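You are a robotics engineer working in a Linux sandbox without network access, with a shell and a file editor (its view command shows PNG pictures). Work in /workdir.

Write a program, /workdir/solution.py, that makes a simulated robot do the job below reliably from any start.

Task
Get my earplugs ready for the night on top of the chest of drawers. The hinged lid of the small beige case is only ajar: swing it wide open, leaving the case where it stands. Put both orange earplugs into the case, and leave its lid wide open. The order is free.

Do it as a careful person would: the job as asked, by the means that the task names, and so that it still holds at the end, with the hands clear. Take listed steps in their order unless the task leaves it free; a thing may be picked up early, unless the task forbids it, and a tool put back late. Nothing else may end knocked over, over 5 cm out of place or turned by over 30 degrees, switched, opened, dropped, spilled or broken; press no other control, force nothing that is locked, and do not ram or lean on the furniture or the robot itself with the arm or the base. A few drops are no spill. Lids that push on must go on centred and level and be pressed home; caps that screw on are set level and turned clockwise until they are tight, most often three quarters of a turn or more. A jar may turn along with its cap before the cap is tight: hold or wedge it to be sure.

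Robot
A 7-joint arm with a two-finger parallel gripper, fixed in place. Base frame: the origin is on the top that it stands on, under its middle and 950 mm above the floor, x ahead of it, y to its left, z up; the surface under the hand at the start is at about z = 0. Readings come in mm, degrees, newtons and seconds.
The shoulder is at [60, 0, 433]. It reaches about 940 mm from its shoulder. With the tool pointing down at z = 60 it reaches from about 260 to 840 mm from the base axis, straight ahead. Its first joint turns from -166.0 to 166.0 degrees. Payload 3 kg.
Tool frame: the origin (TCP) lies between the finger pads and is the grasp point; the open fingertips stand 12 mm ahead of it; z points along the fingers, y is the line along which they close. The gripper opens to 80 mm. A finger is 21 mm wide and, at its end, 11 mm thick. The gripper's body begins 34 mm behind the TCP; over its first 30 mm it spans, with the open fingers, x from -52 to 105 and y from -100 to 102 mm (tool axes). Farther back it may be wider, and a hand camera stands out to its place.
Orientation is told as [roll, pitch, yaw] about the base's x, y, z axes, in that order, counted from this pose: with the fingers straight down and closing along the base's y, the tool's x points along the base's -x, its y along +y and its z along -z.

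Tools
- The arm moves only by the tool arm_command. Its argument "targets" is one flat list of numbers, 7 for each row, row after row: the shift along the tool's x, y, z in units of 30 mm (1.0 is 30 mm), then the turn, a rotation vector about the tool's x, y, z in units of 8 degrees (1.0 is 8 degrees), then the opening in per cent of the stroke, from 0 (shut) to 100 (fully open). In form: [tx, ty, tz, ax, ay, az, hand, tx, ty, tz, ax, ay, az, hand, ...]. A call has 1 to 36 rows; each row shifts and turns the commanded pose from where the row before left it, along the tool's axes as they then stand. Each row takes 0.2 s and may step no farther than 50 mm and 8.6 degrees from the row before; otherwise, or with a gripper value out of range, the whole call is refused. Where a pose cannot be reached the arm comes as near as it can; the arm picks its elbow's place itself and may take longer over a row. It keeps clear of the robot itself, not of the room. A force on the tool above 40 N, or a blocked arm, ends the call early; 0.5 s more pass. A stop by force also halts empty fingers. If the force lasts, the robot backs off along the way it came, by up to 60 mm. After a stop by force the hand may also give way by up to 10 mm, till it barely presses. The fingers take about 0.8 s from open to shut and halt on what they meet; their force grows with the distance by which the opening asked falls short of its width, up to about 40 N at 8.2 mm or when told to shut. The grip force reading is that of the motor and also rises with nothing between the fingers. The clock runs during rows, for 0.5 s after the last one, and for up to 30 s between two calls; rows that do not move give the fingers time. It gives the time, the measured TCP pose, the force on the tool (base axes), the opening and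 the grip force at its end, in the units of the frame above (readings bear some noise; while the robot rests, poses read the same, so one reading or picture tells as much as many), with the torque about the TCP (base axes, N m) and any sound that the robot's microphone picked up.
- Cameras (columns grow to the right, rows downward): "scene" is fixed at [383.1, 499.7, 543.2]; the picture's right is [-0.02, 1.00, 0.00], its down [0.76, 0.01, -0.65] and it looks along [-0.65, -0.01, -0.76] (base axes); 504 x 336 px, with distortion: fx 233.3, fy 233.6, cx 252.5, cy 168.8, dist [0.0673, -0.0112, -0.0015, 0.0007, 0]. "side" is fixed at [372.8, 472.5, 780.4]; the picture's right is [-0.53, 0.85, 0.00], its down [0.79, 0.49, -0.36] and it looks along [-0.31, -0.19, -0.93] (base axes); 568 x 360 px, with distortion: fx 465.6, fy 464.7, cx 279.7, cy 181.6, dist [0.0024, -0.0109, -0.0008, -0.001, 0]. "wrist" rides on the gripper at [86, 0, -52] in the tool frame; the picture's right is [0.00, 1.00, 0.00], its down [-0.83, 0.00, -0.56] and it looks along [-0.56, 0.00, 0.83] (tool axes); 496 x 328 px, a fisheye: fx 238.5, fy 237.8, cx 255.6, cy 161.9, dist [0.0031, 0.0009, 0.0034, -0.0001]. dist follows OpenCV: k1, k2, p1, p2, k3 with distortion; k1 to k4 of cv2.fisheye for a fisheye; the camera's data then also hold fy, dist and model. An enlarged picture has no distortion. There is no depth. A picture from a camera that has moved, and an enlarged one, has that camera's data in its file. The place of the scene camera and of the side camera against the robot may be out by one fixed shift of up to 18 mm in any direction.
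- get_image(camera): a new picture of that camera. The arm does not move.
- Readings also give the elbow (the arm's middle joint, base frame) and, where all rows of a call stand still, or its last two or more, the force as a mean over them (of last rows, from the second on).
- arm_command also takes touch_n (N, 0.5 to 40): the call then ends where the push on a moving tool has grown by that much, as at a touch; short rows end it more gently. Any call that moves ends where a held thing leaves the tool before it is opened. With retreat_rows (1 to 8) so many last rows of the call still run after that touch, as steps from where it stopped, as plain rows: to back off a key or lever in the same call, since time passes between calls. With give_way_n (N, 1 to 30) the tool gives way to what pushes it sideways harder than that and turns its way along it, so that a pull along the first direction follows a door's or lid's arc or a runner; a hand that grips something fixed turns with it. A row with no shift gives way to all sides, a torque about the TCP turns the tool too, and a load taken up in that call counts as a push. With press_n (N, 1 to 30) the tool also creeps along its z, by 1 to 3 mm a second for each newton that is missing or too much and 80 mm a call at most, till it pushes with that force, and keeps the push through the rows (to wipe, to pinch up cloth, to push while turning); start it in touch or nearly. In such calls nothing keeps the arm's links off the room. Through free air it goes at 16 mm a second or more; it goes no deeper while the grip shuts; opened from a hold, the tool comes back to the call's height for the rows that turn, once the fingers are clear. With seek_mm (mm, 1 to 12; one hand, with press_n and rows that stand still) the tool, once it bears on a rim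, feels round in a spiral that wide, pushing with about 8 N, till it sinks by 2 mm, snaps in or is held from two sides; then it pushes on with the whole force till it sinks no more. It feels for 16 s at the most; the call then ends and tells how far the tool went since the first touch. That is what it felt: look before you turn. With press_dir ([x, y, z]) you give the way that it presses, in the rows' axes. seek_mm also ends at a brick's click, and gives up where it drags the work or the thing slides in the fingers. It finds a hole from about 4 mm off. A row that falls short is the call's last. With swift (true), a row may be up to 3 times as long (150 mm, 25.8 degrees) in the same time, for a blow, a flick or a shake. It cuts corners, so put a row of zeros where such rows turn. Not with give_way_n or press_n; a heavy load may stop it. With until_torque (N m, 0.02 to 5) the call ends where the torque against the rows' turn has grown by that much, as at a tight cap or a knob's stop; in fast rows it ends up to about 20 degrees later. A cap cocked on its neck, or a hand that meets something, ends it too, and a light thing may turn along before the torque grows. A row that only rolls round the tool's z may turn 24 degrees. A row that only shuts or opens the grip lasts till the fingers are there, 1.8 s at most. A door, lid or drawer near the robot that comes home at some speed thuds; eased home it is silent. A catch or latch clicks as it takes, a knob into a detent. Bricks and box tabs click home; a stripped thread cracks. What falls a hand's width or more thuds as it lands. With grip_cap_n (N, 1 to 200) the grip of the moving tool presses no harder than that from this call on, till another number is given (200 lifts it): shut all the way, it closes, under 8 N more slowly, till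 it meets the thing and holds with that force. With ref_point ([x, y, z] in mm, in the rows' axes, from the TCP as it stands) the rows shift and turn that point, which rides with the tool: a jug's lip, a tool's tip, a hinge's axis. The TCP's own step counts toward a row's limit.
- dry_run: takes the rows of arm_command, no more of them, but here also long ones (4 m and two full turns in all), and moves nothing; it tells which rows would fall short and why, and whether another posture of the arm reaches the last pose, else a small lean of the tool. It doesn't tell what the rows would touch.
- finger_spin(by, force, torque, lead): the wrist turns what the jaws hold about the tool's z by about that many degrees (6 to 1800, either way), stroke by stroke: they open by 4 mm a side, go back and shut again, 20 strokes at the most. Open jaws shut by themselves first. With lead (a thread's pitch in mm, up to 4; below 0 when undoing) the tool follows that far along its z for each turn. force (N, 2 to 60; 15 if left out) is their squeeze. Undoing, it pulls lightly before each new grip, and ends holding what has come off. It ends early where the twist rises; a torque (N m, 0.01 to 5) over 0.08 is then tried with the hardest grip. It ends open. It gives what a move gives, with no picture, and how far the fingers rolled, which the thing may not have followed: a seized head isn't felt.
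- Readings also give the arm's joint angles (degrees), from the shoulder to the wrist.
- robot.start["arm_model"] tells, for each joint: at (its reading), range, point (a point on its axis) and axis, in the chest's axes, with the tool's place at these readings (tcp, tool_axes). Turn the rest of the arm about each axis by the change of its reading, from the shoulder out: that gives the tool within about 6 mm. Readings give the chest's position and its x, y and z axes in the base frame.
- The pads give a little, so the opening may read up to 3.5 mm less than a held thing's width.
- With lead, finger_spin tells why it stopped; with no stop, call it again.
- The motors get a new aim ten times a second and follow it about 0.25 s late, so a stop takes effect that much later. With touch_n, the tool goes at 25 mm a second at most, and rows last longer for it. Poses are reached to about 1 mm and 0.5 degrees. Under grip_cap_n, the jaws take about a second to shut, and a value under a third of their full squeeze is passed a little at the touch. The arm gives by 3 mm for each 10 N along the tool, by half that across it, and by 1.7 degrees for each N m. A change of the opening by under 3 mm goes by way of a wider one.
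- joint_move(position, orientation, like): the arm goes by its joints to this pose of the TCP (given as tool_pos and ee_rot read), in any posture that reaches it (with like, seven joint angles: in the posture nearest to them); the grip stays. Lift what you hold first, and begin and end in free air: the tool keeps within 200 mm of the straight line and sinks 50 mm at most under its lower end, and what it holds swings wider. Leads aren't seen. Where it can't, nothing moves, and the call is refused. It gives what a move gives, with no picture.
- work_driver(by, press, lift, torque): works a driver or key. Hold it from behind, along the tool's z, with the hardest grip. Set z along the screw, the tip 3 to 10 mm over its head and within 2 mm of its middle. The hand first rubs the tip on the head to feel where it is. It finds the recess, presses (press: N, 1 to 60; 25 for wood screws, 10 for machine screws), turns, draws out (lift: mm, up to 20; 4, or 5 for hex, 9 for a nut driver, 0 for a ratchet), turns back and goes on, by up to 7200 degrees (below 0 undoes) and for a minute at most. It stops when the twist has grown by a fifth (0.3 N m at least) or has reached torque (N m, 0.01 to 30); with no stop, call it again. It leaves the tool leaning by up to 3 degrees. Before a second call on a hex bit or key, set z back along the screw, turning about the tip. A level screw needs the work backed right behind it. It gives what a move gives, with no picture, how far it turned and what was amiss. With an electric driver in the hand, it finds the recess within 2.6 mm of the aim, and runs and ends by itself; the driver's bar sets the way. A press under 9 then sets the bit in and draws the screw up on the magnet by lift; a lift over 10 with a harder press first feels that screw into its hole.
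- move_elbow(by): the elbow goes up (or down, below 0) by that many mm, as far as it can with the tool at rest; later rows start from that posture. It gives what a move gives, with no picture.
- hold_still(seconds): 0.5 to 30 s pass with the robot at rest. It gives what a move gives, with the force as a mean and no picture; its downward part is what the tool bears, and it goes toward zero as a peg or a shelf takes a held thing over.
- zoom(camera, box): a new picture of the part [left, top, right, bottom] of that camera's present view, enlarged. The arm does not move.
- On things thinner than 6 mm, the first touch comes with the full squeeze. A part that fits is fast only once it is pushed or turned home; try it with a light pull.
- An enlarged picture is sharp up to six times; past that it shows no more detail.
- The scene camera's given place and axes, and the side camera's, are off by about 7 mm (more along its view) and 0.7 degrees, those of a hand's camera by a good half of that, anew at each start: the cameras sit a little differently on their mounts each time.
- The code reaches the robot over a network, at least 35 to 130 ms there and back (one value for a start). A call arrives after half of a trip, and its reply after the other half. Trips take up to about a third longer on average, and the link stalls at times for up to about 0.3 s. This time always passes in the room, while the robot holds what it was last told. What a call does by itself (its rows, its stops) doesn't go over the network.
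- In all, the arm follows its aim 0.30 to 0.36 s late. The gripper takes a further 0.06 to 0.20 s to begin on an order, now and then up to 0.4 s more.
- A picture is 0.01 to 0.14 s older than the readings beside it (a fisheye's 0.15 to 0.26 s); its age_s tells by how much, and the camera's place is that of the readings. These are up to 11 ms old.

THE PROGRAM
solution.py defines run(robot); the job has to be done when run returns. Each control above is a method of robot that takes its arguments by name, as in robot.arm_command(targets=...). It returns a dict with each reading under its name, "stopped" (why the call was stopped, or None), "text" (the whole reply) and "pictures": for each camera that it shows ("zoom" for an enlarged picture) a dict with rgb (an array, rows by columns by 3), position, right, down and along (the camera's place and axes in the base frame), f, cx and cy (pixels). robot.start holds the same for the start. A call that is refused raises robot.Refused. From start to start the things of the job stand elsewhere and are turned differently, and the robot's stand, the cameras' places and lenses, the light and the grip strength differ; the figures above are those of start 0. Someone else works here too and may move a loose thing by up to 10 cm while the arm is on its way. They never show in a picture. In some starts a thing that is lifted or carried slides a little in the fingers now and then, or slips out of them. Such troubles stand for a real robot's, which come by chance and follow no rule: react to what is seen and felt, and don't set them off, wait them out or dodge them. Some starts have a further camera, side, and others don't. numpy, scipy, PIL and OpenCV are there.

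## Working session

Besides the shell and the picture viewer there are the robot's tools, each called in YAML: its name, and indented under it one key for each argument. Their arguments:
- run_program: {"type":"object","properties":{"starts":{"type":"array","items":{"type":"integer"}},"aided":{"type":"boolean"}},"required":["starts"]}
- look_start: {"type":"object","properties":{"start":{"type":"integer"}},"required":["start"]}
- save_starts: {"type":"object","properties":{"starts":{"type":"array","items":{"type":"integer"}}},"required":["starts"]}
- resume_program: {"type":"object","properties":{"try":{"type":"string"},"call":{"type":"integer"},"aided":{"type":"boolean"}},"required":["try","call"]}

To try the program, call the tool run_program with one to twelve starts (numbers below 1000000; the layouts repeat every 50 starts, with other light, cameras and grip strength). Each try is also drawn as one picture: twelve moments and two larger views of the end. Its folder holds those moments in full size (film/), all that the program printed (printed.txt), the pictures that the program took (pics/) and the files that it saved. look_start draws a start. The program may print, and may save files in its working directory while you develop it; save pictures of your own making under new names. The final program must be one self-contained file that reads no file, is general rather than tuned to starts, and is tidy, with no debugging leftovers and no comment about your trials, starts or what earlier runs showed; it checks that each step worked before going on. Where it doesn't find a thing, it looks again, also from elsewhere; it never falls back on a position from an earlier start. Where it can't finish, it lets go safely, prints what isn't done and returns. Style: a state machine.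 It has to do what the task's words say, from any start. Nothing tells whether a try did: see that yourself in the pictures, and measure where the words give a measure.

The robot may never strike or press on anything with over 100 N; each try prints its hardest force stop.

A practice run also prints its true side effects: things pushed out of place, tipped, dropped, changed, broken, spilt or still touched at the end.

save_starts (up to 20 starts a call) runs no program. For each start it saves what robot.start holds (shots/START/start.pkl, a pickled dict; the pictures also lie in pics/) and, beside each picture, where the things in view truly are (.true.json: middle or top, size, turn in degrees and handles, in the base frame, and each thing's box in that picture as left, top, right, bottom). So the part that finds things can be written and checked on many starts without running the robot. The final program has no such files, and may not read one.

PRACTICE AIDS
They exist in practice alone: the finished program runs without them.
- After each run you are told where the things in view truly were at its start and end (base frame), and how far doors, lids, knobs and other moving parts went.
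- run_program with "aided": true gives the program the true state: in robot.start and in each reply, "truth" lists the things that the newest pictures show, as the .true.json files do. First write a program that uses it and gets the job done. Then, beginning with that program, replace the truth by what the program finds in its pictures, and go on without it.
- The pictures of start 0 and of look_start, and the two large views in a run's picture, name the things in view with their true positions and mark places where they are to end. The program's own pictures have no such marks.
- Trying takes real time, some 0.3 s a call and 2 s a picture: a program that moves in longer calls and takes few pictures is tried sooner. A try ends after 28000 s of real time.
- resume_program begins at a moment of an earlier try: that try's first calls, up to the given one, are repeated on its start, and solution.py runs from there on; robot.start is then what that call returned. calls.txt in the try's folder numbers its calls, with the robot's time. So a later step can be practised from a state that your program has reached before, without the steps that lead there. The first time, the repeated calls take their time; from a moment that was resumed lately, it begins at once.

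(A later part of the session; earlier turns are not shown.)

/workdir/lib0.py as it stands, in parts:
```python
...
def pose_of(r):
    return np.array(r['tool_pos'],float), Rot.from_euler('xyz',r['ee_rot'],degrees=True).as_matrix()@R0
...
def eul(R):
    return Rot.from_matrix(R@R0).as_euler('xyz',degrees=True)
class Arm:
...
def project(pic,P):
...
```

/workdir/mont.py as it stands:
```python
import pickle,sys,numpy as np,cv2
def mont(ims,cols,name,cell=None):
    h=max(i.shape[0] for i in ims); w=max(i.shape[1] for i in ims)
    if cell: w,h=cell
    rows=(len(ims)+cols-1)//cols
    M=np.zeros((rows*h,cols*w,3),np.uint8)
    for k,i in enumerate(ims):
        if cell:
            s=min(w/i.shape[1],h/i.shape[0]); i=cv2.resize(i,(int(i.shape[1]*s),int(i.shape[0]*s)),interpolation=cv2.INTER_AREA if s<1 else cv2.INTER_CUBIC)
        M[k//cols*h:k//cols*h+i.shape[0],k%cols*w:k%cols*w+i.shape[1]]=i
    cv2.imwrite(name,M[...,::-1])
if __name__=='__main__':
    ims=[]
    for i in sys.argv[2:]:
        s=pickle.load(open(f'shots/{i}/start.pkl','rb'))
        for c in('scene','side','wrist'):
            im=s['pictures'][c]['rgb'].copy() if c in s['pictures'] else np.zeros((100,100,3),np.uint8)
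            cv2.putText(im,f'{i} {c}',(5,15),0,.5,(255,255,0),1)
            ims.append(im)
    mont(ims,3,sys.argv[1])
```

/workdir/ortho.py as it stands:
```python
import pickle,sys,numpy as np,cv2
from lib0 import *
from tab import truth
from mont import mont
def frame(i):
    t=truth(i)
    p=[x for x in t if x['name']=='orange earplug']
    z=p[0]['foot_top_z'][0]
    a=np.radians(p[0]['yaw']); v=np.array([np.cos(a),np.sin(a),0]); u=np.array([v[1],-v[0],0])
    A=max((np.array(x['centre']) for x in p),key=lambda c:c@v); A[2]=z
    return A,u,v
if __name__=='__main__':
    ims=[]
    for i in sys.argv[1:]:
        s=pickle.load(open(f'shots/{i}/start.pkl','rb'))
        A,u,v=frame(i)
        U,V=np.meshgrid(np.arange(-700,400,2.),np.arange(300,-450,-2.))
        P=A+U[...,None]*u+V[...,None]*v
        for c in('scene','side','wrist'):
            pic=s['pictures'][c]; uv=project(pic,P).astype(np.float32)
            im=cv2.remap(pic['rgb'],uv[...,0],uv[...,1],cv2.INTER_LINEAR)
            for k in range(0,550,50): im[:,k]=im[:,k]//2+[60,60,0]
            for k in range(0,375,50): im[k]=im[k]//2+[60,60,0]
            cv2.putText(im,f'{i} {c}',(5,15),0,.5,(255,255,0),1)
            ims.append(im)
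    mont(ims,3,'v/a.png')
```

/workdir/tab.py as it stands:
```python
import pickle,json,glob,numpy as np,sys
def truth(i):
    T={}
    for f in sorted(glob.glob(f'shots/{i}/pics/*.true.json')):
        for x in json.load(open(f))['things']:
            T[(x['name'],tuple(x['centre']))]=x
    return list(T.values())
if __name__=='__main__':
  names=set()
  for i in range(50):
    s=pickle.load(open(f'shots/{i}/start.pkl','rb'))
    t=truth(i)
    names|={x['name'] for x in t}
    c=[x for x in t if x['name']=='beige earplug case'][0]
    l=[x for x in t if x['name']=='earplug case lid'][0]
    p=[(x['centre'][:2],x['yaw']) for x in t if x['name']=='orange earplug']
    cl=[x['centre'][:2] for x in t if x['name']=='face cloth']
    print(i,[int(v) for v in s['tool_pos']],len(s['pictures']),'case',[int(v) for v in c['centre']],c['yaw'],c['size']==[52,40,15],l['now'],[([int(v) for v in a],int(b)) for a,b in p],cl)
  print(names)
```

run_program:
  starts: [0]
  aided: true

```text
start 0: the program ran to its end; ended at 54 s after 45 calls; force stops 0; side effects: none; picture: runs/008_start0/film.png
truly, at the start (base frame, mm): earplug case lid middle [185.0, 397.0, 28.0], turned to 29.6 degrees (shut 0.0, open 115.0); orange earplug middle [198.0, 481.0, 4.0], turned 135.0 degrees; beige earplug case middle [187.0, 393.0, 8.0], turned 19.0 degrees; orange earplug middle [311.0, 453.0, 4.0], turned 135.0 degrees; face cloth middle [2.0, 113.0, 3.0]
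truly, at the end (base frame, mm): earplug case lid middle [189.0, 413.0, 36.0], turned to 89.8 degrees (shut 0.0, open 115.0); orange earplug middle [198.0, 481.0, 4.0], turned 135.0 degrees; beige earplug case middle [196.0, 390.0, 8.0], turned 18.0 degrees; orange earplug middle [311.0, 453.0, 4.0], turned 135.0 degrees; black usb charger middle [474.0, 389.0, 13.0], turned -135.0 degrees; face cloth middle [2.0, 113.0, 3.0]
truly, parts that move: earplug case lid turns from 0 (shut) to 115 (open) degrees: 29.6 at the start, 29.2 to 89.9 on the way, 89.8 at the end
, -1.2, 1.6] 53.9
    [('earplug c', [180.0, 411.0, 36.0], 81.5, None), ('beige ear', [187.0, 391.0, 8.0], 19.0, 0)]
go [174.3 429.8  47.3] [184.4 419.4  51.8] [-0.2, 2.1, -71.7] stopped in row 4: the arm was blocked (forearm on something outside); the commanded pose is now the measured one [-0.9, -0.8, -0.9] 53.9
    [('earplug c', [187.0, 412.0, 38.0], 89.4, None), ('beige ear', [195.0, 390.0, 8.0], 19.0, 2)]
go [174.3 429.8  47.3] [189.  418.7  53.4] [0.1, 0.9, -72.5] stopped in row 2: the arm was blocked (forearm on something outside); the commanded pose is now the measured one [0.1, 1.0, 0.0] 71.6
    [('earplug c', [187.0, 413.0, 36.0], 89.9, None), ('beige ear', [195.0, 390.0, 8.0], 19.0, 0)]
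go [171.2 439.   86.1] [195.3 418.2  58.8] [0.3, -1.0, -73.6] stopped in row 3: the arm was blocked (forearm on something outside); the commanded pose is now the measured one [0.4, 0.2, -0.2] 71.6
    [('earplug c', [189.0, 413.0, 36.0], 89.8, None), ('beige ear', [196.0, 390.0, 8.0], 18.0, 0)]
go [213.  317.4  80. ] [213.1 317.3  78.7] [0.2, -0.1, -71.0] None [-0.5, 0.2, -0.9] 53.7
go [213.  317.4  22. ] [212.6 317.   23.3] [-0.1, 0.3, -71.0] None [-0.1, -1.4, 0.4] 30.0
go [213.  317.4   5. ] [213.  317.2  11.9] [-0.3, -0.2, -70.9] stopped in row 9: the force on the tool changed by as much as was asked; the commanded pose now lies on the row's line, as far along as the tool got [-0.5, -0.5, 0.7] 0.1
time_s: 38.3
tool_pos: [213.0, 317.2, 11.9]
ee_rot: [-0.3, -0.2, -70.9]
force: [-0.5, -0.5, 0.7]
moment: [0.03, -0.01, 0.05]
opening: 0.1
finger_force: 0.2
joint angles: [120.6, 53.5, -35.1, 140.0, 104.2, 28.7, 62.6]
elbow: [-46.9, 276.6, 569.6]
joints allow a turn about the tool's z of: [60.0, -180.0]
chest position: [0.2, -0.1, 432.8]
chest axes: [[1.0, 0.0, 0.0], [0.0, 1.0, 0.0], [0.0, 0.0, 1.0]]
hardest press of base, trunk or arm so far: 37 N
stops so far: 6
stopped in row 9: the force on the tool changed by as much as was asked; the commanded pose now lies on the row's line, as far along as the tool got
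[213.0, 317.2, 11.9] [-0.4, 0.2, 0.1]
[213.0, 317.2, 11.9] [-0.1, 0.1, -0.3]
[213.1, 318.2, 13.3] [-0.5, 0.4, 0.3]
[213.0, 318.4, 14.2] [0.6, -0.1, 1.1]
[213.0, 318.4, 15.9] [0.4, -0.7, -0.3]
[213.0, 319.3, 15.9] [0.1, -0.2, -0.4]
[211.9, 319.5, 46.9] [0.2, 0.4, 0.1]
[213.0, 319.3, 76.2] [-0.4, 0.8, -0.8]
[213.2, 320.4, 107.6] [0.6, -0.3, -0.2]
[213.1, 320.3, 107.7] [0.3, 0.0, 0.0]
[213.1, 320.3, 107.7] [-0.4, -0.1, -0.4]
[213.1, 320.3, 107.7] [0.1, 0.5, 0.3]
```

```bash
cd /workdir; head -36 runs/008_start0/printed.txt | cut -c1-200
```

```text
go [ 30.  334.3 291.7] [ 30.  334.4 291.6] [0.0, 0.0, -47.7] None [-0.6, 0.1, 0.3] 79.8
go [196.  366.8  72.6] [195.6 366.   71.3] [0.2, 29.9, -71.0] None [0.6, 0.0, 0.1] 71.9
go [189.5 385.7  37.9] [188.7 385.8  38.5] [-0.3, 30.0, -71.3] None [-0.5, 0.2, 0.5] 71.9
    [('earplug c', [185.0, 397.0, 28.0], 29.6, None), ('beige ear', [187.0, 393.0, 8.0], 19.0, 0)]
go [189.5 385.7  37.9] [190.2 385.9  38.7] [0.1, 29.9, -70.9] None [0.0, -0.6, 0.6] 53.6
15.2
    [('earplug c', [186.0, 397.0, 28.0], 29.2, None), ('beige ear', [188.0, 394.0, 8.0], 19.0, 0)]
go [186.2 395.3  46.7] [187.6 396.4  47. ] [0.0, 9.2, -71.1] None [0.1, -1.0, 0.5] 53.7
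    [('earplug c', [185.0, 404.0, 33.0], 48.5, None), ('beige ear', [188.0, 395.0, 8.0], 19.0, 0)]
go [182.1 407.2  51.3] [189.8 400.7  52.8] [0.2, -4.1, -72.0] stopped in row 7: the arm was blocked (forearm on something outside); the commanded pose is now the measured one [-1.0, 0.3, 0.4] 53.7
    [('earplug c', [189.0, 405.0, 38.0], 62.5, None), ('beige ear', [192.0, 393.0, 9.0], 18.0, 4)]
go [182.1 407.2  51.3] [192.8 400.3  54.1] [0.3, -5.1, -72.5] stopped in row 2: the arm was blocked (forearm on something outside); the commanded pose is now the measured one [-0.1, 0.1, 1.1] 72.1
    [('earplug c', [189.0, 406.0, 35.0], 63.0, None), ('beige ear', [193.0, 392.0, 8.0], 18.0, 0)]
go [179.4 415.1  90.4] [197.8 398.9  63.2] [0.7, -7.3, -73.3] stopped in row 3: the arm was blocked (forearm on something outside); the commanded pose is now the measured one [0.2, 0.0, -0.1] 72.1
    [('earplug c', [189.0, 406.0, 35.0], 63.0, None), ('beige ear', [193.0, 392.0, 8.0], 18.0, 0)]
go [189.8 384.9  85.3] [188.8 384.5  84.3] [-0.1, 30.3, -70.9] None [-1.0, 0.4, -0.5] 72.1
go [183.3 403.8  50.7] [184.5 403.7  50.8] [-0.4, 29.8, -71.2] None [-0.3, 0.2, -0.1] 72.1
    [('earplug c', [189.0, 406.0, 35.0], 63.0, None), ('beige ear', [193.0, 392.0, 8.0], 18.0, 0)]
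go [183.3 403.8  50.7] [183.  404.1  51.6] [0.5, 30.0, -70.8] None [-0.2, -0.2, 0.0] 58.4
0.0
    [('earplug c', [184.0, 404.0, 35.0], 61.8, None), ('beige ear', [188.0, 391.0, 8.0], 20.0, 0)]
go [178.7 417.1  51.7] [178.5 417.1  51.2] [-0.1, 8.0, -71.2] None [0.8, -1.2, 1.6] 53.9
    [('earplug c', [180.0, 411.0, 36.0], 81.5, None), ('beige ear', [187.0, 391.0, 8.0], 19.0, 0)]
go [174.3 429.8  47.3] [184.4 419.4  51.8] [-0.2, 2.1, -71.7] stopped in row 4: the arm was blocked (forearm on something outside); the commanded pose is now the measured one [-0.9, -0.8, -0.9] 53.9
    [('earplug c', [187.0, 412.0, 38.0], 89.4, None), ('beige ear', [195.0, 390.0, 8.0], 19.0, 2)]
go [174.3 429.8  47.3] [189.  418.7  53.4] [0.1, 0.9, -72.5] stopped in row 2: the arm was blocked (forearm on something outside); the commanded pose is now the measured one [0.1, 1.0, 0.0] 71.6
    [('earplug c', [187.0, 413.0, 36.0], 89.9, None), ('beige ear', [195.0, 390.0, 8.0], 19.0, 0)]
go [171.2 439.   86.1] [195.3 418.2  58.8] [0.3, -1.0, -73.6] stopped in row 3: the arm was blocked (forearm on something outside); the commanded pose is now the measured one [0.4, 0.2, -0.2] 71.6
    [('earplug c', [189.0, 413.0, 36.0], 89.8, None), ('beige ear', [196.0, 390.0, 8.0], 18.0, 0)]
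go [213.  317.4  80. ] [213.1 317.3  78.7] [0.2, -0.1, -71.0] None [-0.5, 0.2, -0.9] 53.7
go [213.  317.4  22. ] [212.6 317.   23.3] [-0.1, 0.3, -71.0] None [-0.1, -1.4, 0.4] 30.0
go [213.  317.4   5. ] [213.  317.2  11.9] [-0.3, -0.2, -70.9] stopped in row 9: the force on the tool changed by as much as was asked; the commanded pose now lies on the row's line, as far along as t
time_s: 38.3
tool_pos: [213.0, 317.2, 11.9]
ee_rot: [-0.3, -0.2, -70.9]
force: [-0.5, -0.5, 0.7]
```

View /workdir/runs/008_start0/film.png

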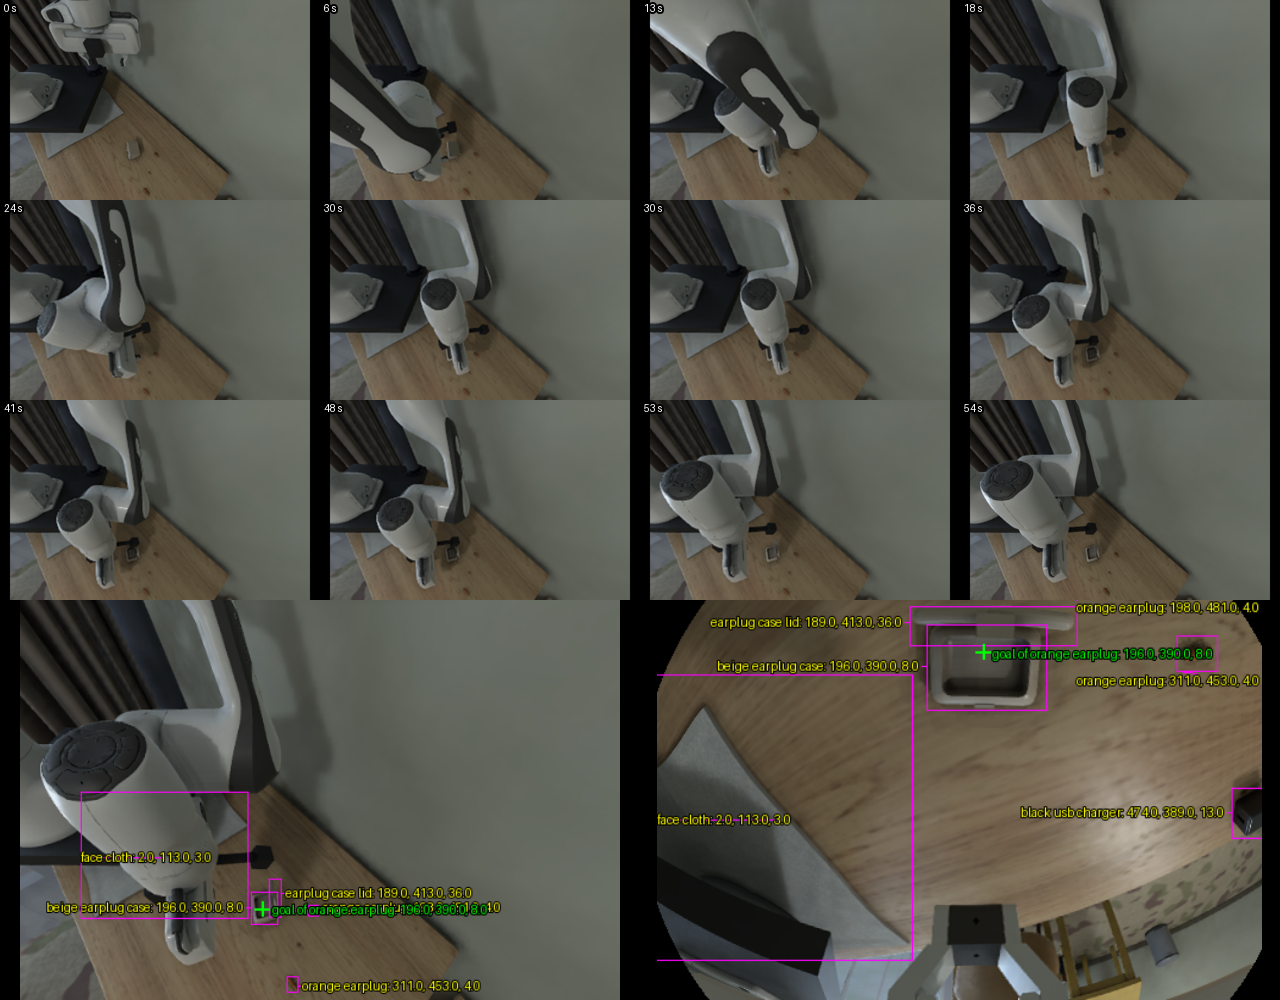

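```bash
cd /workdir; cat > kin0.py <<'E'
class Kin:
    def __init__(s,start):
        m=start['arm_model']; o=np.array(start['chest position']); 
        s.q0=np.radians(m['at']); s.lim=np.radians(m['range']); s.pt=np.array(m['point'])+o
        s.ax=np.array(m['axis']); s.ax/=np.linalg.norm(s.ax,axis=1)[:,None]
        s.tcp=np.array(m['tcp'])+o; s.R=np.array(m['tool_axes']).T
    def fk(s,q):
        R=np.eye(3); t=np.zeros(3); P=[];A=[]
        for k in range(7):
            P.append(R@s.pt[k]+t); A.append(R@s.ax[k])
            Q=Rot.from_rotvec(s.ax[k]*(q[k]-s.q0[k])).as_matrix()
            t=t+R@(s.pt[k]-Q@s.pt[k]); R=R@Q
        p=R@s.tcp+t; P=np.array(P);A=np.array(A)
        return p,R@s.R,np.vstack([np.cross(A,p-P).T,A.T]),P,A
    def ik(s,q,p,R,n=30):
        q=q.copy()
        for i in range(n):
            a,B,J,_,_=s.fk(q); J=J.copy(); J[:3]/=1000
            e=np.r_[(p-a)/1000,Rot.from_matrix(R@B.T).as_rotvec()]
            d=J.T@np.linalg.solve(J@J.T+1e-5*np.eye(6),e)
            q+=d*min(1,.2/(np.abs(d).max()+1e-12))
        return q
E
cat > body.py <<'E'
def run(robot):
    a=Arm(robot); K=Kin(robot.start); log=[]
    def rec(tag,r):
        log.append((tag,r['joint angles'],r['tool_pos'],r['ee_rot'],r['elbow'],r['time_s'],r['stopped']))
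        print(tag,r['joint angles'],r['tool_pos'],r['ee_rot'],r['time_s'],r['stopped'])
    def jm(q):
        p,R,*_=K.fk(np.radians(q))
        try:
            r=robot.joint_move(position=[float(v) for v in p],orientation=[float(v) for v in eul(R)],like=[float(v) for v in q]); print('want',q,p.round(1),eul(R).round(1)); rec('jm',r)
        except robot.Refused as e: print('refused',e)
    def cmd(row,n,tag):
        rec(tag,robot.arm_command(targets=(list(row)+[100])*n))
    for q in ([20,10,0,120,0,50,20],[60,20,-40,125,40,45,-40],[10,25,30,130,-50,20,100]):
        jm(q)
        cmd([0]*6,5,'still'); cmd([0]*6,15,'still')
        for k in range(2): cmd([0,0,-.1,0,0,0],5,'up')
        for k in range(2): cmd([0,0,.1,0,0,0],5,'down')
        for k in range(2): cmd([0,0,0,0,.5,0],5,'pitch')
        for k in range(2): cmd([0,0,0,0,-.5,0],5,'pitch-')
        for k in range(2): cmd([0,0,0,0,0,1],4,'yaw')
        for k in range(2): cmd([0,0,0,0,0,-1],4,'yaw-')
        for k in range(2): cmd([0,0,0,.5,0,0],4,'roll')
        for k in range(2): cmd([0,0,0,-.5,0,0],4,'roll-')
    pickle.dump((robot.start,log),open('out.pkl','wb'))
E
cat lib0.py kin0.py body.py > solution.py
```

```text
(no output)
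```

run_program:
  starts: [6]

```text
start 6: the program ran to its end; ended at 108 s after 57 calls; force stops 0; side effects: none; picture: runs/009_start6/film.png
truly, at the start (base frame, mm): earplug case lid middle [270.0, 392.0, 28.0], turned to 29.6 degrees (shut 0.0, open 115.0); orange earplug middle [198.0, 481.0, 4.0], turned 135.0 degrees; beige earplug case middle [266.0, 392.0, 8.0], turned -81.0 degrees; orange earplug middle [311.0, 453.0, 4.0], turned 135.0 degrees
truly, at the end (base frame, mm): earplug case lid middle [270.0, 392.0, 28.0], turned to 29.6 degrees (shut 0.0, open 115.0); orange earplug middle [198.0, 481.0, 4.0], turned 135.0 degrees; beige earplug case middle [266.0, 392.0, 8.0], turned -81.0 degrees; orange earplug middle [311.0, 453.0, 4.0], turned 135.0 degrees; black usb charger middle [474.0, 389.0, 13.0], turned -135.0 degrees
truly, parts that move: earplug case lid turns from 0 (shut) to 115 (open) degrees: 29.6 at the start, 29.6 to 29.6 on the way, 29.6 at the end
.1, 44.3, -39.0] [568.5, 220.9, 261.4] [14.0, -4.2, 31.3] 63.8 None
roll [67.7, 19.3, -43.4, 128.9, 20.4, 34.0, -21.3] [568.9, 220.9, 261.0] [-2.2, -4.2, 31.2] 65.4 None
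roll [83.3, 25.4, -56.1, 130.3, 5.2, 30.6, -4.3] [569.0, 220.8, 260.8] [-18.3, -4.2, 31.3] 67.0 None
roll- [67.7, 19.3, -43.3, 128.9, 20.1, 34.1, -21.2] [568.8, 221.1, 261.3] [-2.3, -4.2, 31.4] 68.7 None
roll- [55.0, 18.6, -34.8, 125.3, 37.2, 43.8, -38.5] [569.0, 220.7, 261.2] [13.7, -4.2, 31.5] 70.3 None
want [10, 25, 30, 130, -50, 20, 100] [468.2 388.2 207.4] [  9.9 -10.9 -18.6]
jm [13.3, 24.1, 26.8, 130.3, -47.2, 19.2, 98.0] [468.0, 388.1, 207.6] [9.7, -11.0, -18.4] 74.5 None
still [13.3, 24.2, 26.8, 130.3, -47.1, 19.2, 97.9] [468.1, 388.0, 207.5] [9.7, -11.0, -18.4] 76.3 None
still [13.3, 24.2, 26.8, 130.3, -47.1, 19.2, 97.9] [468.1, 388.0, 207.5] [9.7, -11.0, -18.4] 80.1 None
up [11.7, 21.7, 28.9, 131.7, -44.2, 19.9, 95.8] [465.1, 386.4, 221.5] [9.7, -10.9, -18.5] 82.0 None
up [10.2, 19.3, 31.0, 132.9, -41.1, 20.8, 93.5] [461.3, 385.3, 235.9] [9.7, -11.0, -18.4] 83.8 None
down [10.4, 22.1, 30.2, 131.5, -45.3, 20.4, 96.5] [464.7, 386.8, 221.4] [9.7, -10.9, -18.4] 85.6 None
down [12.4, 24.5, 27.8, 130.1, -48.0, 19.5, 98.6] [468.2, 388.9, 207.2] [9.7, -11.0, -18.4] 87.5 None
pitch [-8.4, 33.6, 48.0, 126.2, -22.9, 29.8, 69.9] [467.7, 388.5, 207.3] [9.9, 8.8, -15.2] 89.3 None
pitch [-16.7, 45.6, 55.6, 116.9, -11.5, 47.1, 56.3] [468.4, 387.7, 207.7] [11.2, 28.3, -11.4] 91.1 None
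pitch- [-8.3, 33.4, 47.9, 126.3, -22.6, 29.8, 69.7] [467.8, 388.3, 207.6] [9.9, 8.8, -15.3] 92.9 None
pitch- [14.7, 23.9, 25.5, 130.5, -46.5, 18.5, 97.9] [467.4, 388.7, 206.9] [10.0, -11.0, -18.7] 94.7 None
yaw [30.6, 21.5, 10.4, 132.2, -32.0, 14.4, 119.7] [467.8, 388.4, 207.7] [14.3, -3.9, -50.2] 96.3 None
yaw [67.7, 22.6, -21.5, 133.7, 11.2, 11.8, 119.7] [468.1, 387.9, 207.7] [14.1, 4.3, -81.3] 97.9 None
yaw- [67.3, 22.5, -21.2, 133.6, 10.5, 12.0, 88.2] [468.0, 387.9, 207.5] [14.1, -3.9, -50.2] 99.5 None
yaw- [60.4, 21.7, -15.5, 133.7, 0.8, 11.8, 63.7] [467.8, 388.1, 206.9] [9.8, -10.8, -18.8] 101.2 None
roll [67.5, 24.9, -21.7, 123.9, -5.7, 34.1, 71.6] [467.9, 388.0, 207.1] [-5.9, -10.7, -18.8] 102.8 None
roll [69.3, 31.4, -22.4, 111.3, -7.8, 56.1, 74.0] [467.9, 387.9, 207.6] [-21.9, -10.8, -18.4] 104.4 None
roll- [67.3, 25.0, -21.5, 123.5, -6.3, 34.6, 72.2] [468.8, 388.3, 207.0] [-6.3, -10.9, -18.8] 106.0 None
roll- [60.1, 21.6, -15.3, 133.7, 0.4, 11.9, 63.8] [468.2, 388.7, 207.6] [9.8, -10.8, -18.6] 107.6 None
```

```bash
cd /workdir; cat > ana_ik.py <<'E'
import pickle,sys
from lib0 import *
exec(open('kin0.py').read())
st,log=pickle.load(open(sys.argv[1],'rb')); K=Kin(st)
np.set_printoptions(suppress=True,precision=1,linewidth=200)
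prev=None
for tag,q,p,e,el,t,s in log:
    q=np.radians(q); P,R=pose_of({'tool_pos':p,'ee_rot':e})
    a,B,J,_,_=K.fk(q)
    if prev is not None and tag!='jm':
        qq=prev[0].copy(); rv=Rot.from_matrix(R@prev[2].T).as_rotvec()
        for f in np.linspace(0,1,11)[1:]:
            qq=K.ik(qq,prev[1]+(P-prev[1])*f,Rot.from_rotvec(rv*f).as_matrix()@prev[2],4)
        print(f'{tag:7}',np.degrees(q),'minnorm err',np.degrees(qq-q)[[0,2,4]],'fk',np.linalg.norm(a-P).round(1),np.array(el))
    else: print(tag,np.degrees(q),np.array(el))
    prev=q,P,R
E
python3 ana_ik.py runs/009_start6/out.pkl | head -40; grep want runs/009_start6/printed.txt
```

```text
jm [ 20.    9.8   0.2 120.3  -0.6  49.7  20.6] [188.5  47.6 731.7]
still   [ 19.8   9.9   0.2 120.1  -0.2  49.9  20.3] minnorm err [ 0. -0. -0.] fk 0.4 [187.8  47.3 730.4]
still   [ 19.8   9.9   0.2 120.1  -0.2  49.9  20.3] minnorm err [-0. -0. -0.] fk 0.4 [187.8  47.3 730.4]
up      [ 19.8   8.8   0.3 119.2  -0.2  51.9  20.3] minnorm err [ 0.  -0.1 -0. ] fk 0.8 [181.9  44.1 733. ]
up      [ 19.8   7.7   0.3 118.5  -0.2  53.8  20.3] minnorm err [-0. -0. -0.] fk 0.7 [177.5  43.3 732.8]
down    [ 19.7   8.7   0.3 119.3  -0.2  51.9  20.3] minnorm err [ 0.1 -0.  -0. ] fk 0.9 [182.9  42.4 732.6]
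down    [ 19.7   9.9   0.4 120.1  -0.2  49.9  20.3] minnorm err [ 0.  -0.1 -0. ] fk 0.5 [188.8  46.1 728.9]
pitch   [ 17.1  20.2   1.  102.4   6.   76.3  15.7] minnorm err [ 0.1 -0.1  0. ] fk 0.7 [236.3  54.3 701.8]
pitch   [ 14.6  34.5   1.8  81.4   9.7 102.6  15.3] minnorm err [ 0.1 -0.1 -0. ] fk 0.3 [297.   66.5 648. ]
pitch-  [ 17.   20.5   1.1 102.1   6.   76.6  15.8] minnorm err [ 0.1 -0.1  0. ] fk 0.3 [237.7  55.9 698. ]
pitch-  [ 19.5   9.9   0.6 120.2  -0.3  49.8  20.5] minnorm err [ 0.1 -0.1 -0. ] fk 0.5 [187.1  44.5 728.4]
yaw     [ 21.6  10.   -1.7 120.    0.5  50.   51.7] minnorm err [ 0.2 -0.2  0.1] fk 0.5 [182.6  45.7 727.6]
yaw     [ 23.9  10.   -4.  120.1   1.1  49.9  83.5] minnorm err [ 0.2 -0.2 -0. ] fk 0.3 [187.6  50.2 730.7]
yaw-    [ 21.2  10.   -1.3 120.    0.5  50.1  51.6] minnorm err [ 0.2 -0.2  0. ] fk 0.6 [187.3  47.1 730.7]
yaw-    [ 18.6  10.    1.4 119.9  -0.2  50.2  20. ] minnorm err [ 0.2 -0.2  0.1] fk 0.3 [188.8  45.5 728.8]
roll    [ 23.8  13.2   0.  114.6 -16.9  59.9  33.5] minnorm err [ 0.1 -0.   0. ] fk 0.8 [200.5  59.8 721.2]
roll    [ 29.1  18.3  -0.8 108.  -28.8  72.4  41.8] minnorm err [ 0.  -0.1  0. ] fk 0.6 [216.4  85.3 705.8]
roll-   [ 23.6  13.2   0.3 114.6 -16.9  59.8  33.4] minnorm err [ 0.1 -0.1  0.1] fk 0.2 [200.3  59.8 724.1]
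roll-   [ 18.2  10.    1.8 120.1  -0.5  49.9  20.2] minnorm err [ 0.1 -0.1 -0.1] fk 0.6 [188.9  47.6 731.3]
jm [ 56.9  19.2 -36.9 125.1  38.5  44.6 -38.9] [192.7 112.7 713.1]
still   [ 56.9  19.2 -36.8 125.1  38.4  44.6 -38.9] minnorm err [ 0.  -0.1  0. ] fk 0.8 [192.7 112.7 713.1]
still   [ 56.9  19.2 -36.8 125.1  38.4  44.6 -38.9] minnorm err [-0. -0. -0.] fk 0.8 [192.7 112.7 713.1]
up      [ 57.1  17.4 -37.7 125.   36.2  45.8 -37.4] minnorm err [ 0.3 -0.3  0.1] fk 0.3 [185.3 103.4 716.4]
up      [ 57.4  15.4 -38.6 125.   33.9  47.  -35.9] minnorm err [ 0.3 -0.2  0.1] fk 0.5 [182.6  92.3 722. ]
down    [ 56.8  17.2 -37.3 125.1  35.9  45.7 -37.2] minnorm err [ 0.2 -0.3  0.1] fk 0.8 [188.  102.6 717.4]
down    [ 56.   19.  -36.  125.   38.   44.4 -38.6] minnorm err [ 0.3 -0.2  0.1] fk 0.9 [192.4 110.4 709.2]
pitch   [ 53.4  28.5 -36.2 109.4  27.1  69.4 -30.7] minnorm err [ 0.6 -0.6  0.3] fk 0.4 [221.5 137.4 679.3]
pitch   [ 49.1  41.5 -34.7  89.9  22.3  94.6 -29. ] minnorm err [-0.7  1.  -0.6] fk 0.3 [263.4 165.1 623.1]
pitch-  [ 53.7  28.7 -36.5 109.3  27.3  69.6 -31.2] minnorm err [ 0.6 -0.7  0.4] fk 0.6 [224.9 142.7 678. ]
pitch-  [ 55.1  18.7 -34.9 125.2  37.8  44.  -38.8] minnorm err [ 0.7 -0.7  0.3] fk 0.6 [193.6 110.8 712.2]
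yaw     [ 60.4  20.1 -40.4 125.   40.1  45.2  -7.9] minnorm err [-1.   1.1 -0.6] fk 0.4 [188.3 119.8 707.3]
yaw     [ 65.1  21.6 -45.4 124.7  42.8  46.6  22.6] minnorm err [-0.6  0.6 -0.3] fk 0.5 [186.9 128.1 706.8]
yaw-    [ 59.7  19.8 -39.8 125.1  40.   44.9  -8.1] minnorm err [ 1.1 -1.1  0.6] fk 0.4 [189.1 114.  707.5]
yaw-    [ 56.3  18.9 -36.2 125.2  38.1  44.3 -39. ] minnorm err [-0.6  0.7 -0.3] fk 0.3 [192.9 109.1 709.7]
roll    [ 67.7  19.3 -43.4 128.9  20.4  34.  -21.3] minnorm err [ 0.5 -0.4  0.5] fk 0.6 [175.2 126.5 710.5]
roll    [ 83.3  25.4 -56.1 130.3   5.2  30.6  -4.3] minnorm err [-0.7  0.6 -1.1] fk 0.2 [148.4 170.4 699.4]
roll-   [ 67.7  19.3 -43.3 128.9  20.1  34.1 -21.2] minnorm err [ 0.4 -0.4  0.5] fk 0.6 [173.2 127.4 712.9]
roll-   [ 55.   18.6 -34.8 125.3  37.2  43.8 -38.5] minnorm err [ 0.5 -0.5  0.2] fk 0.3 [195.9 108.6 713.4]
jm [ 13.3  24.1  26.8 130.3 -47.2  19.2  98. ] [242.4  81.  690.5]
still   [ 13.3  24.2  26.8 130.3 -47.1  19.2  97.9] minnorm err [-0.   0.  -0.1] fk 0.6 [245.4  81.8 690.8]
want [20, 10, 0, 120, 0, 50, 20] [596.7 195.6 339.3] [ 0. -0.  0.]
want [60, 20, -40, 125, 40, 45, -40] [568.8 221.1 261.1] [13.8 -4.2 31.2]
want [10, 25, 30, 130, -50, 20, 100] [468.2 388.2 207.4] [  9.9 -10.9 -18.6]
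```

```bash
cd /workdir; python3 - <<'E'
import pickle,numpy as np,cv2
from lib0 import *
from mont import mont
ims=[]
for i,c in ((0,'scene'),(0,'side'),(1,'scene'),(5,'scene'),(7,'scene'),(8,'side'),(12,'side'),(2,'scene'),(15,'side')):
    s=pickle.load(open(f'shots/{i}/start.pkl','rb')); pic=s['pictures'][c]
    im=pic['rgb'].copy()
    for z in (100,70):
        cs=np.array([[-200,-200,z],[200,-200,z],[200,200,z],[-200,200,z],[-200,-200,z]],float)
        pts=np.concatenate([np.linspace(cs[k],cs[k+1],20) for k in range(4)])
        ok=((pts-pic['position'])@pic['along'])>0.6*np.linalg.norm(pts-pic['position'],axis=1)
        for q in project(pic,pts[ok]): cv2.circle(im,tuple(q.astype(int)),1,(255,255,0) if z==100 else (255,0,0),-1)
    ims.append(im)
mont(ims,3,'v/a.png')
E
```

```text
(no output)
```

View /workdir/v/a.png

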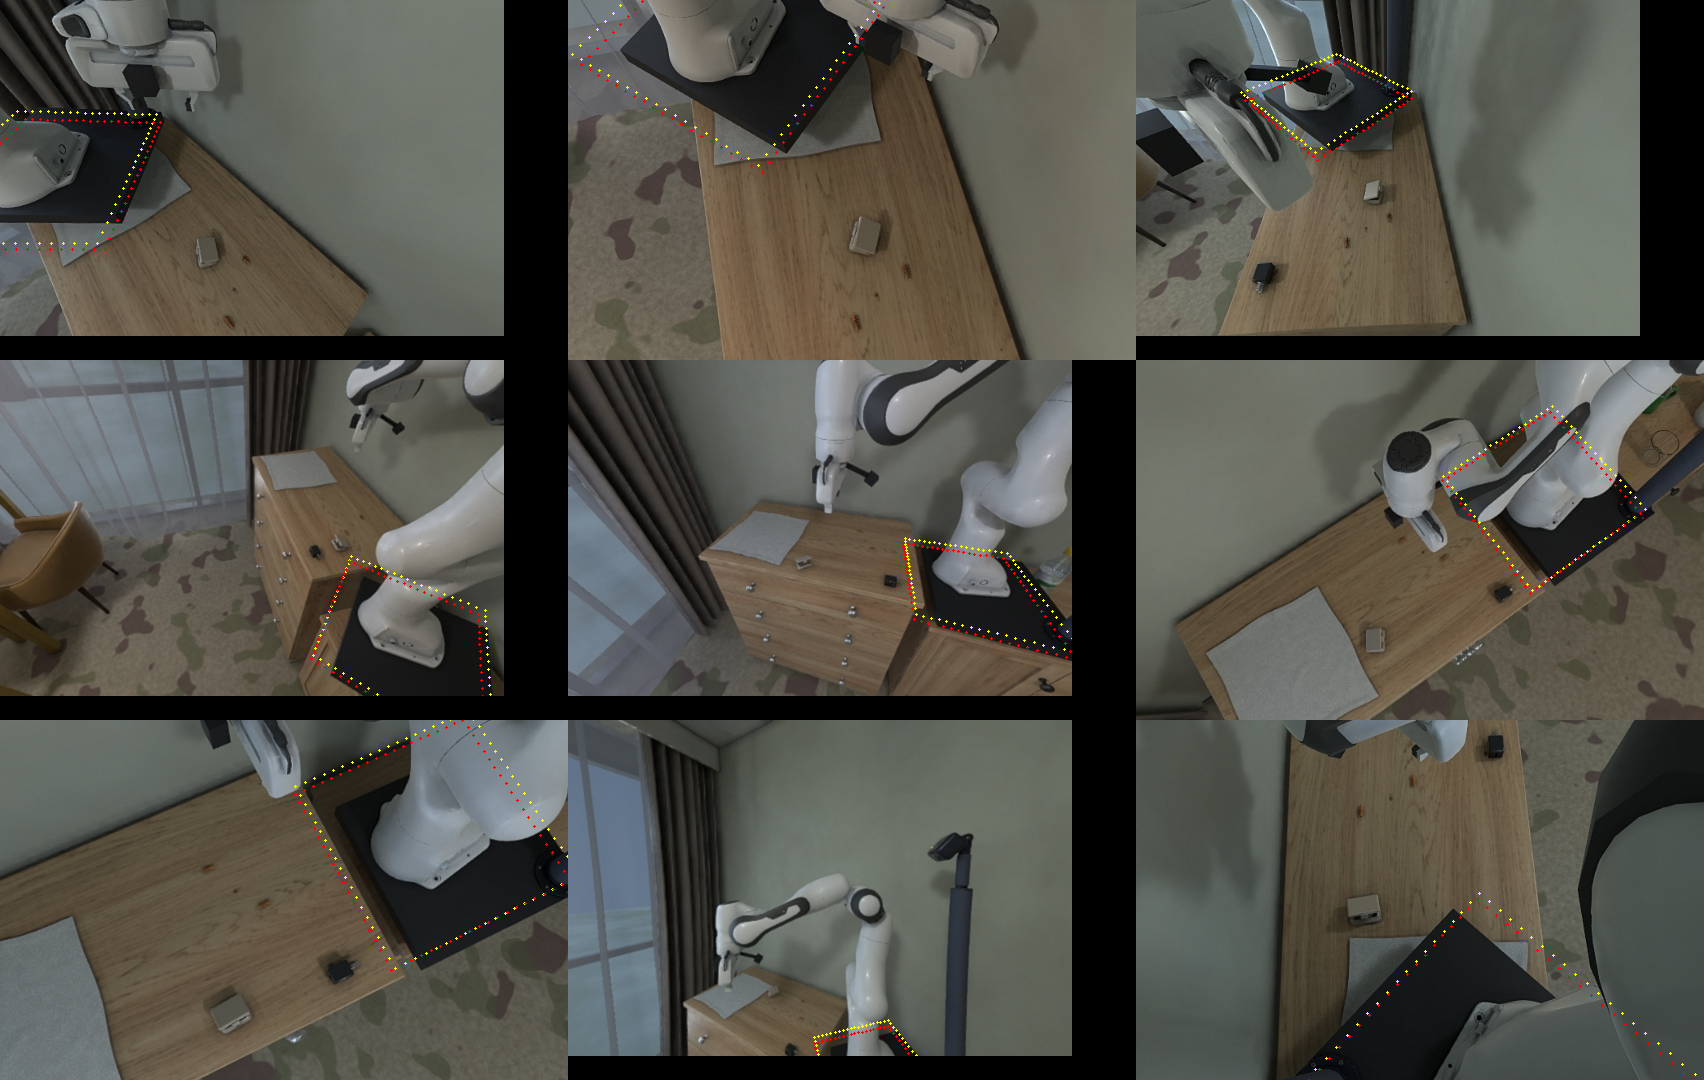

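```bash
cd /workdir; cat > colstat.py <<'E'
import pickle,numpy as np,cv2
from lib0 import *
from ortho import frame
np.set_printoptions(suppress=True,precision=2,linewidth=200)
reg={'wood':(-200,200,-290,120),'wall':(-400,200,190,300),'carpet':(-400,200,-480,-380),'cloth':(-520,-280,-250,0)}
out={}
for i in range(50):
    s=pickle.load(open(f'shots/{i}/start.pkl','rb')); A,u,v=frame(i)
    for c,pic in s['pictures'].items():
        row={}
        for n,(a,b,d,e) in reg.items():
            U,V=np.meshgrid(np.arange(a,b,10.),np.arange(d,e,10.)); P=(A+U[...,None]*u+V[...,None]*v).reshape(-1,3)
            uv=project(pic,P); h,w=pic['rgb'].shape[:2]
            ok=(uv[:,0]>5)&(uv[:,0]<w-5)&(uv[:,1]>5)&(uv[:,1]<h-5)&((P-pic['position'])@pic['along']>0.45*np.linalg.norm(P-pic['position'],axis=1))
            if ok.mean()<.5: continue
            px=pic['rgb'][uv[ok,1].astype(int),uv[ok,0].astype(int)].astype(float)+2
            L=np.log(px); row[n]=np.median(np.c_[L[:,0]-L[:,1],L[:,1]-L[:,2],L[:,1]],0)
            out.setdefault((c,n),[]).append(row[n])
for k,v in sorted(out.items()):
    v=np.array(v); print(k,len(v),'rg',np.percentile(v[:,0],[0,10,50,90,100]),'gb',np.percentile(v[:,1],[0,10,50,90,100]),'G',np.exp(np.percentile(v[:,2],[0,50,100])).round())
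E
python3 colstat.py
```

```text
('scene', 'carpet') 39 rg [-0.18 -0.03  0.02  0.15  0.17] gb [-0.07  0.04  0.09  0.23  0.25] G [ 80.  96. 131.]
('scene', 'cloth') 46 rg [-0.16 -0.11 -0.06 -0.01  0.03] gb [-0.15 -0.04  0.    0.04  0.06] G [ 21. 104. 131.]
('scene', 'wall') 38 rg [-0.09 -0.07 -0.04 -0.01  0.01] gb [-0.02  0.04  0.08  0.1   0.11] G [ 80. 101. 116.]
('scene', 'wood') 50 rg [0.09 0.11 0.14 0.18 0.2 ] gb [0.17 0.24 0.27 0.29 0.3 ] G [ 68.  86. 100.]
('side', 'carpet') 32 rg [-0.07 -0.04  0.02  0.06  0.07] gb [0.01 0.04 0.1  0.14 0.18] G [ 81.  92. 108.]
('side', 'cloth') 32 rg [-0.12 -0.1  -0.05 -0.    0.09] gb [-0.07 -0.04  0.    0.04  0.07] G [ 21.  31. 135.]
('side', 'wall') 45 rg [-0.09 -0.07 -0.04 -0.01  0.09] gb [-0.03  0.01  0.08  0.11  0.14] G [ 44. 106. 155.]
('side', 'wood') 50 rg [-0.06  0.12  0.15  0.18  0.29] gb [0.02 0.24 0.27 0.3  0.34] G [ 76.  89. 103.]
('wrist', 'carpet') 44 rg [-0.05 -0.01  0.04  0.06  0.1 ] gb [0.   0.05 0.11 0.17 0.18] G [ 64.  88. 108.]
('wrist', 'cloth') 27 rg [-0.11 -0.07 -0.05 -0.01  0.03] gb [-0.05 -0.04 -0.01  0.04  0.06] G [ 27. 113. 129.]
('wrist', 'wall') 18 rg [-0.1  -0.07 -0.04 -0.    0.03] gb [0.03 0.06 0.08 0.1  0.12] G [ 82. 105. 128.]
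('wrist', 'wood') 31 rg [0.08 0.11 0.14 0.17 0.22] gb [0.2  0.22 0.26 0.3  0.3 ] G [ 71.  90. 109.]
```

```bash
cd /workdir; python3 - <<'E'
import pickle,numpy as np,cv2,json
from lib0 import *
from mont import mont
o=pickle.load(open('runs/004_start0/out.pkl','rb'))
pic=o[-1]; p,R=pose_of({'tool_pos':[310.7,452.8,78.9],'ee_rot':[0.1,-0.2,45.1]})
Y,Z=np.meshgrid(np.arange(-35,35,.125),np.arange(20,-40,-.125))
P=p+np.stack([np.full_like(Y,10.5),Y,Z],-1)@R.T
uv=project(pic,P).astype(np.float32); im=cv2.remap(pic['rgb'],uv[...,0],uv[...,1],cv2.INTER_LINEAR)
im[::40]=im[::40]//2+np.uint8([100,100,0]); im[:,::40]=im[:,::40]//2+np.uint8([100,100,0])
ims=[im]
def ld(f):
    d=json.load(open(f+'.json')); d={k:np.array(v) if isinstance(v,list) else v for k,v in d.items()}; d['rgb']=cv2.imread(f+'.png')[...,::-1].copy(); return d
pic=ld('runs/006_start0/pics/035_zoom')
F=Rot.from_euler('z',19,degrees=True).as_matrix()
X,Y=np.meshgrid(np.arange(-35,35,.125),np.arange(30,-30,-.125))
P=np.array([186,396,0])+np.stack([X,Y,np.full_like(Y,15)],-1)@F.T
uv=project(pic,P).astype(np.float32); im=cv2.remap(pic['rgb'],uv[...,0],uv[...,1],cv2.INTER_LINEAR); im=cv2.convertScaleAbs(im,alpha=1.6)
im[::40]=im[::40]//2+np.uint8([100,100,0]); im[:,::40]=im[:,::40]//2+np.uint8([100,100,0]); ims.append(im)
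pic=o[7]
X,Y=np.meshgrid(np.arange(-17.5,17.5,.0625),np.arange(15,-15,-.0625))
P=np.array([311,453,0])+np.stack([X,Y,np.full_like(Y,4)],-1)@Rot.from_euler('z',45,degrees=True).as_matrix().T
uv=project(pic,P).astype(np.float32); im=cv2.remap(pic['rgb'],uv[...,0],uv[...,1],cv2.INTER_LINEAR); im=cv2.convertScaleAbs(im,alpha=1.6)
im[::80]=im[::80]//2+np.uint8([100,100,0]); im[:,::80]=im[:,::80]//2+np.uint8([100,100,0]); ims.append(im)
mont(ims,3,'v/a.png')
E
```

```text
(no output)
```

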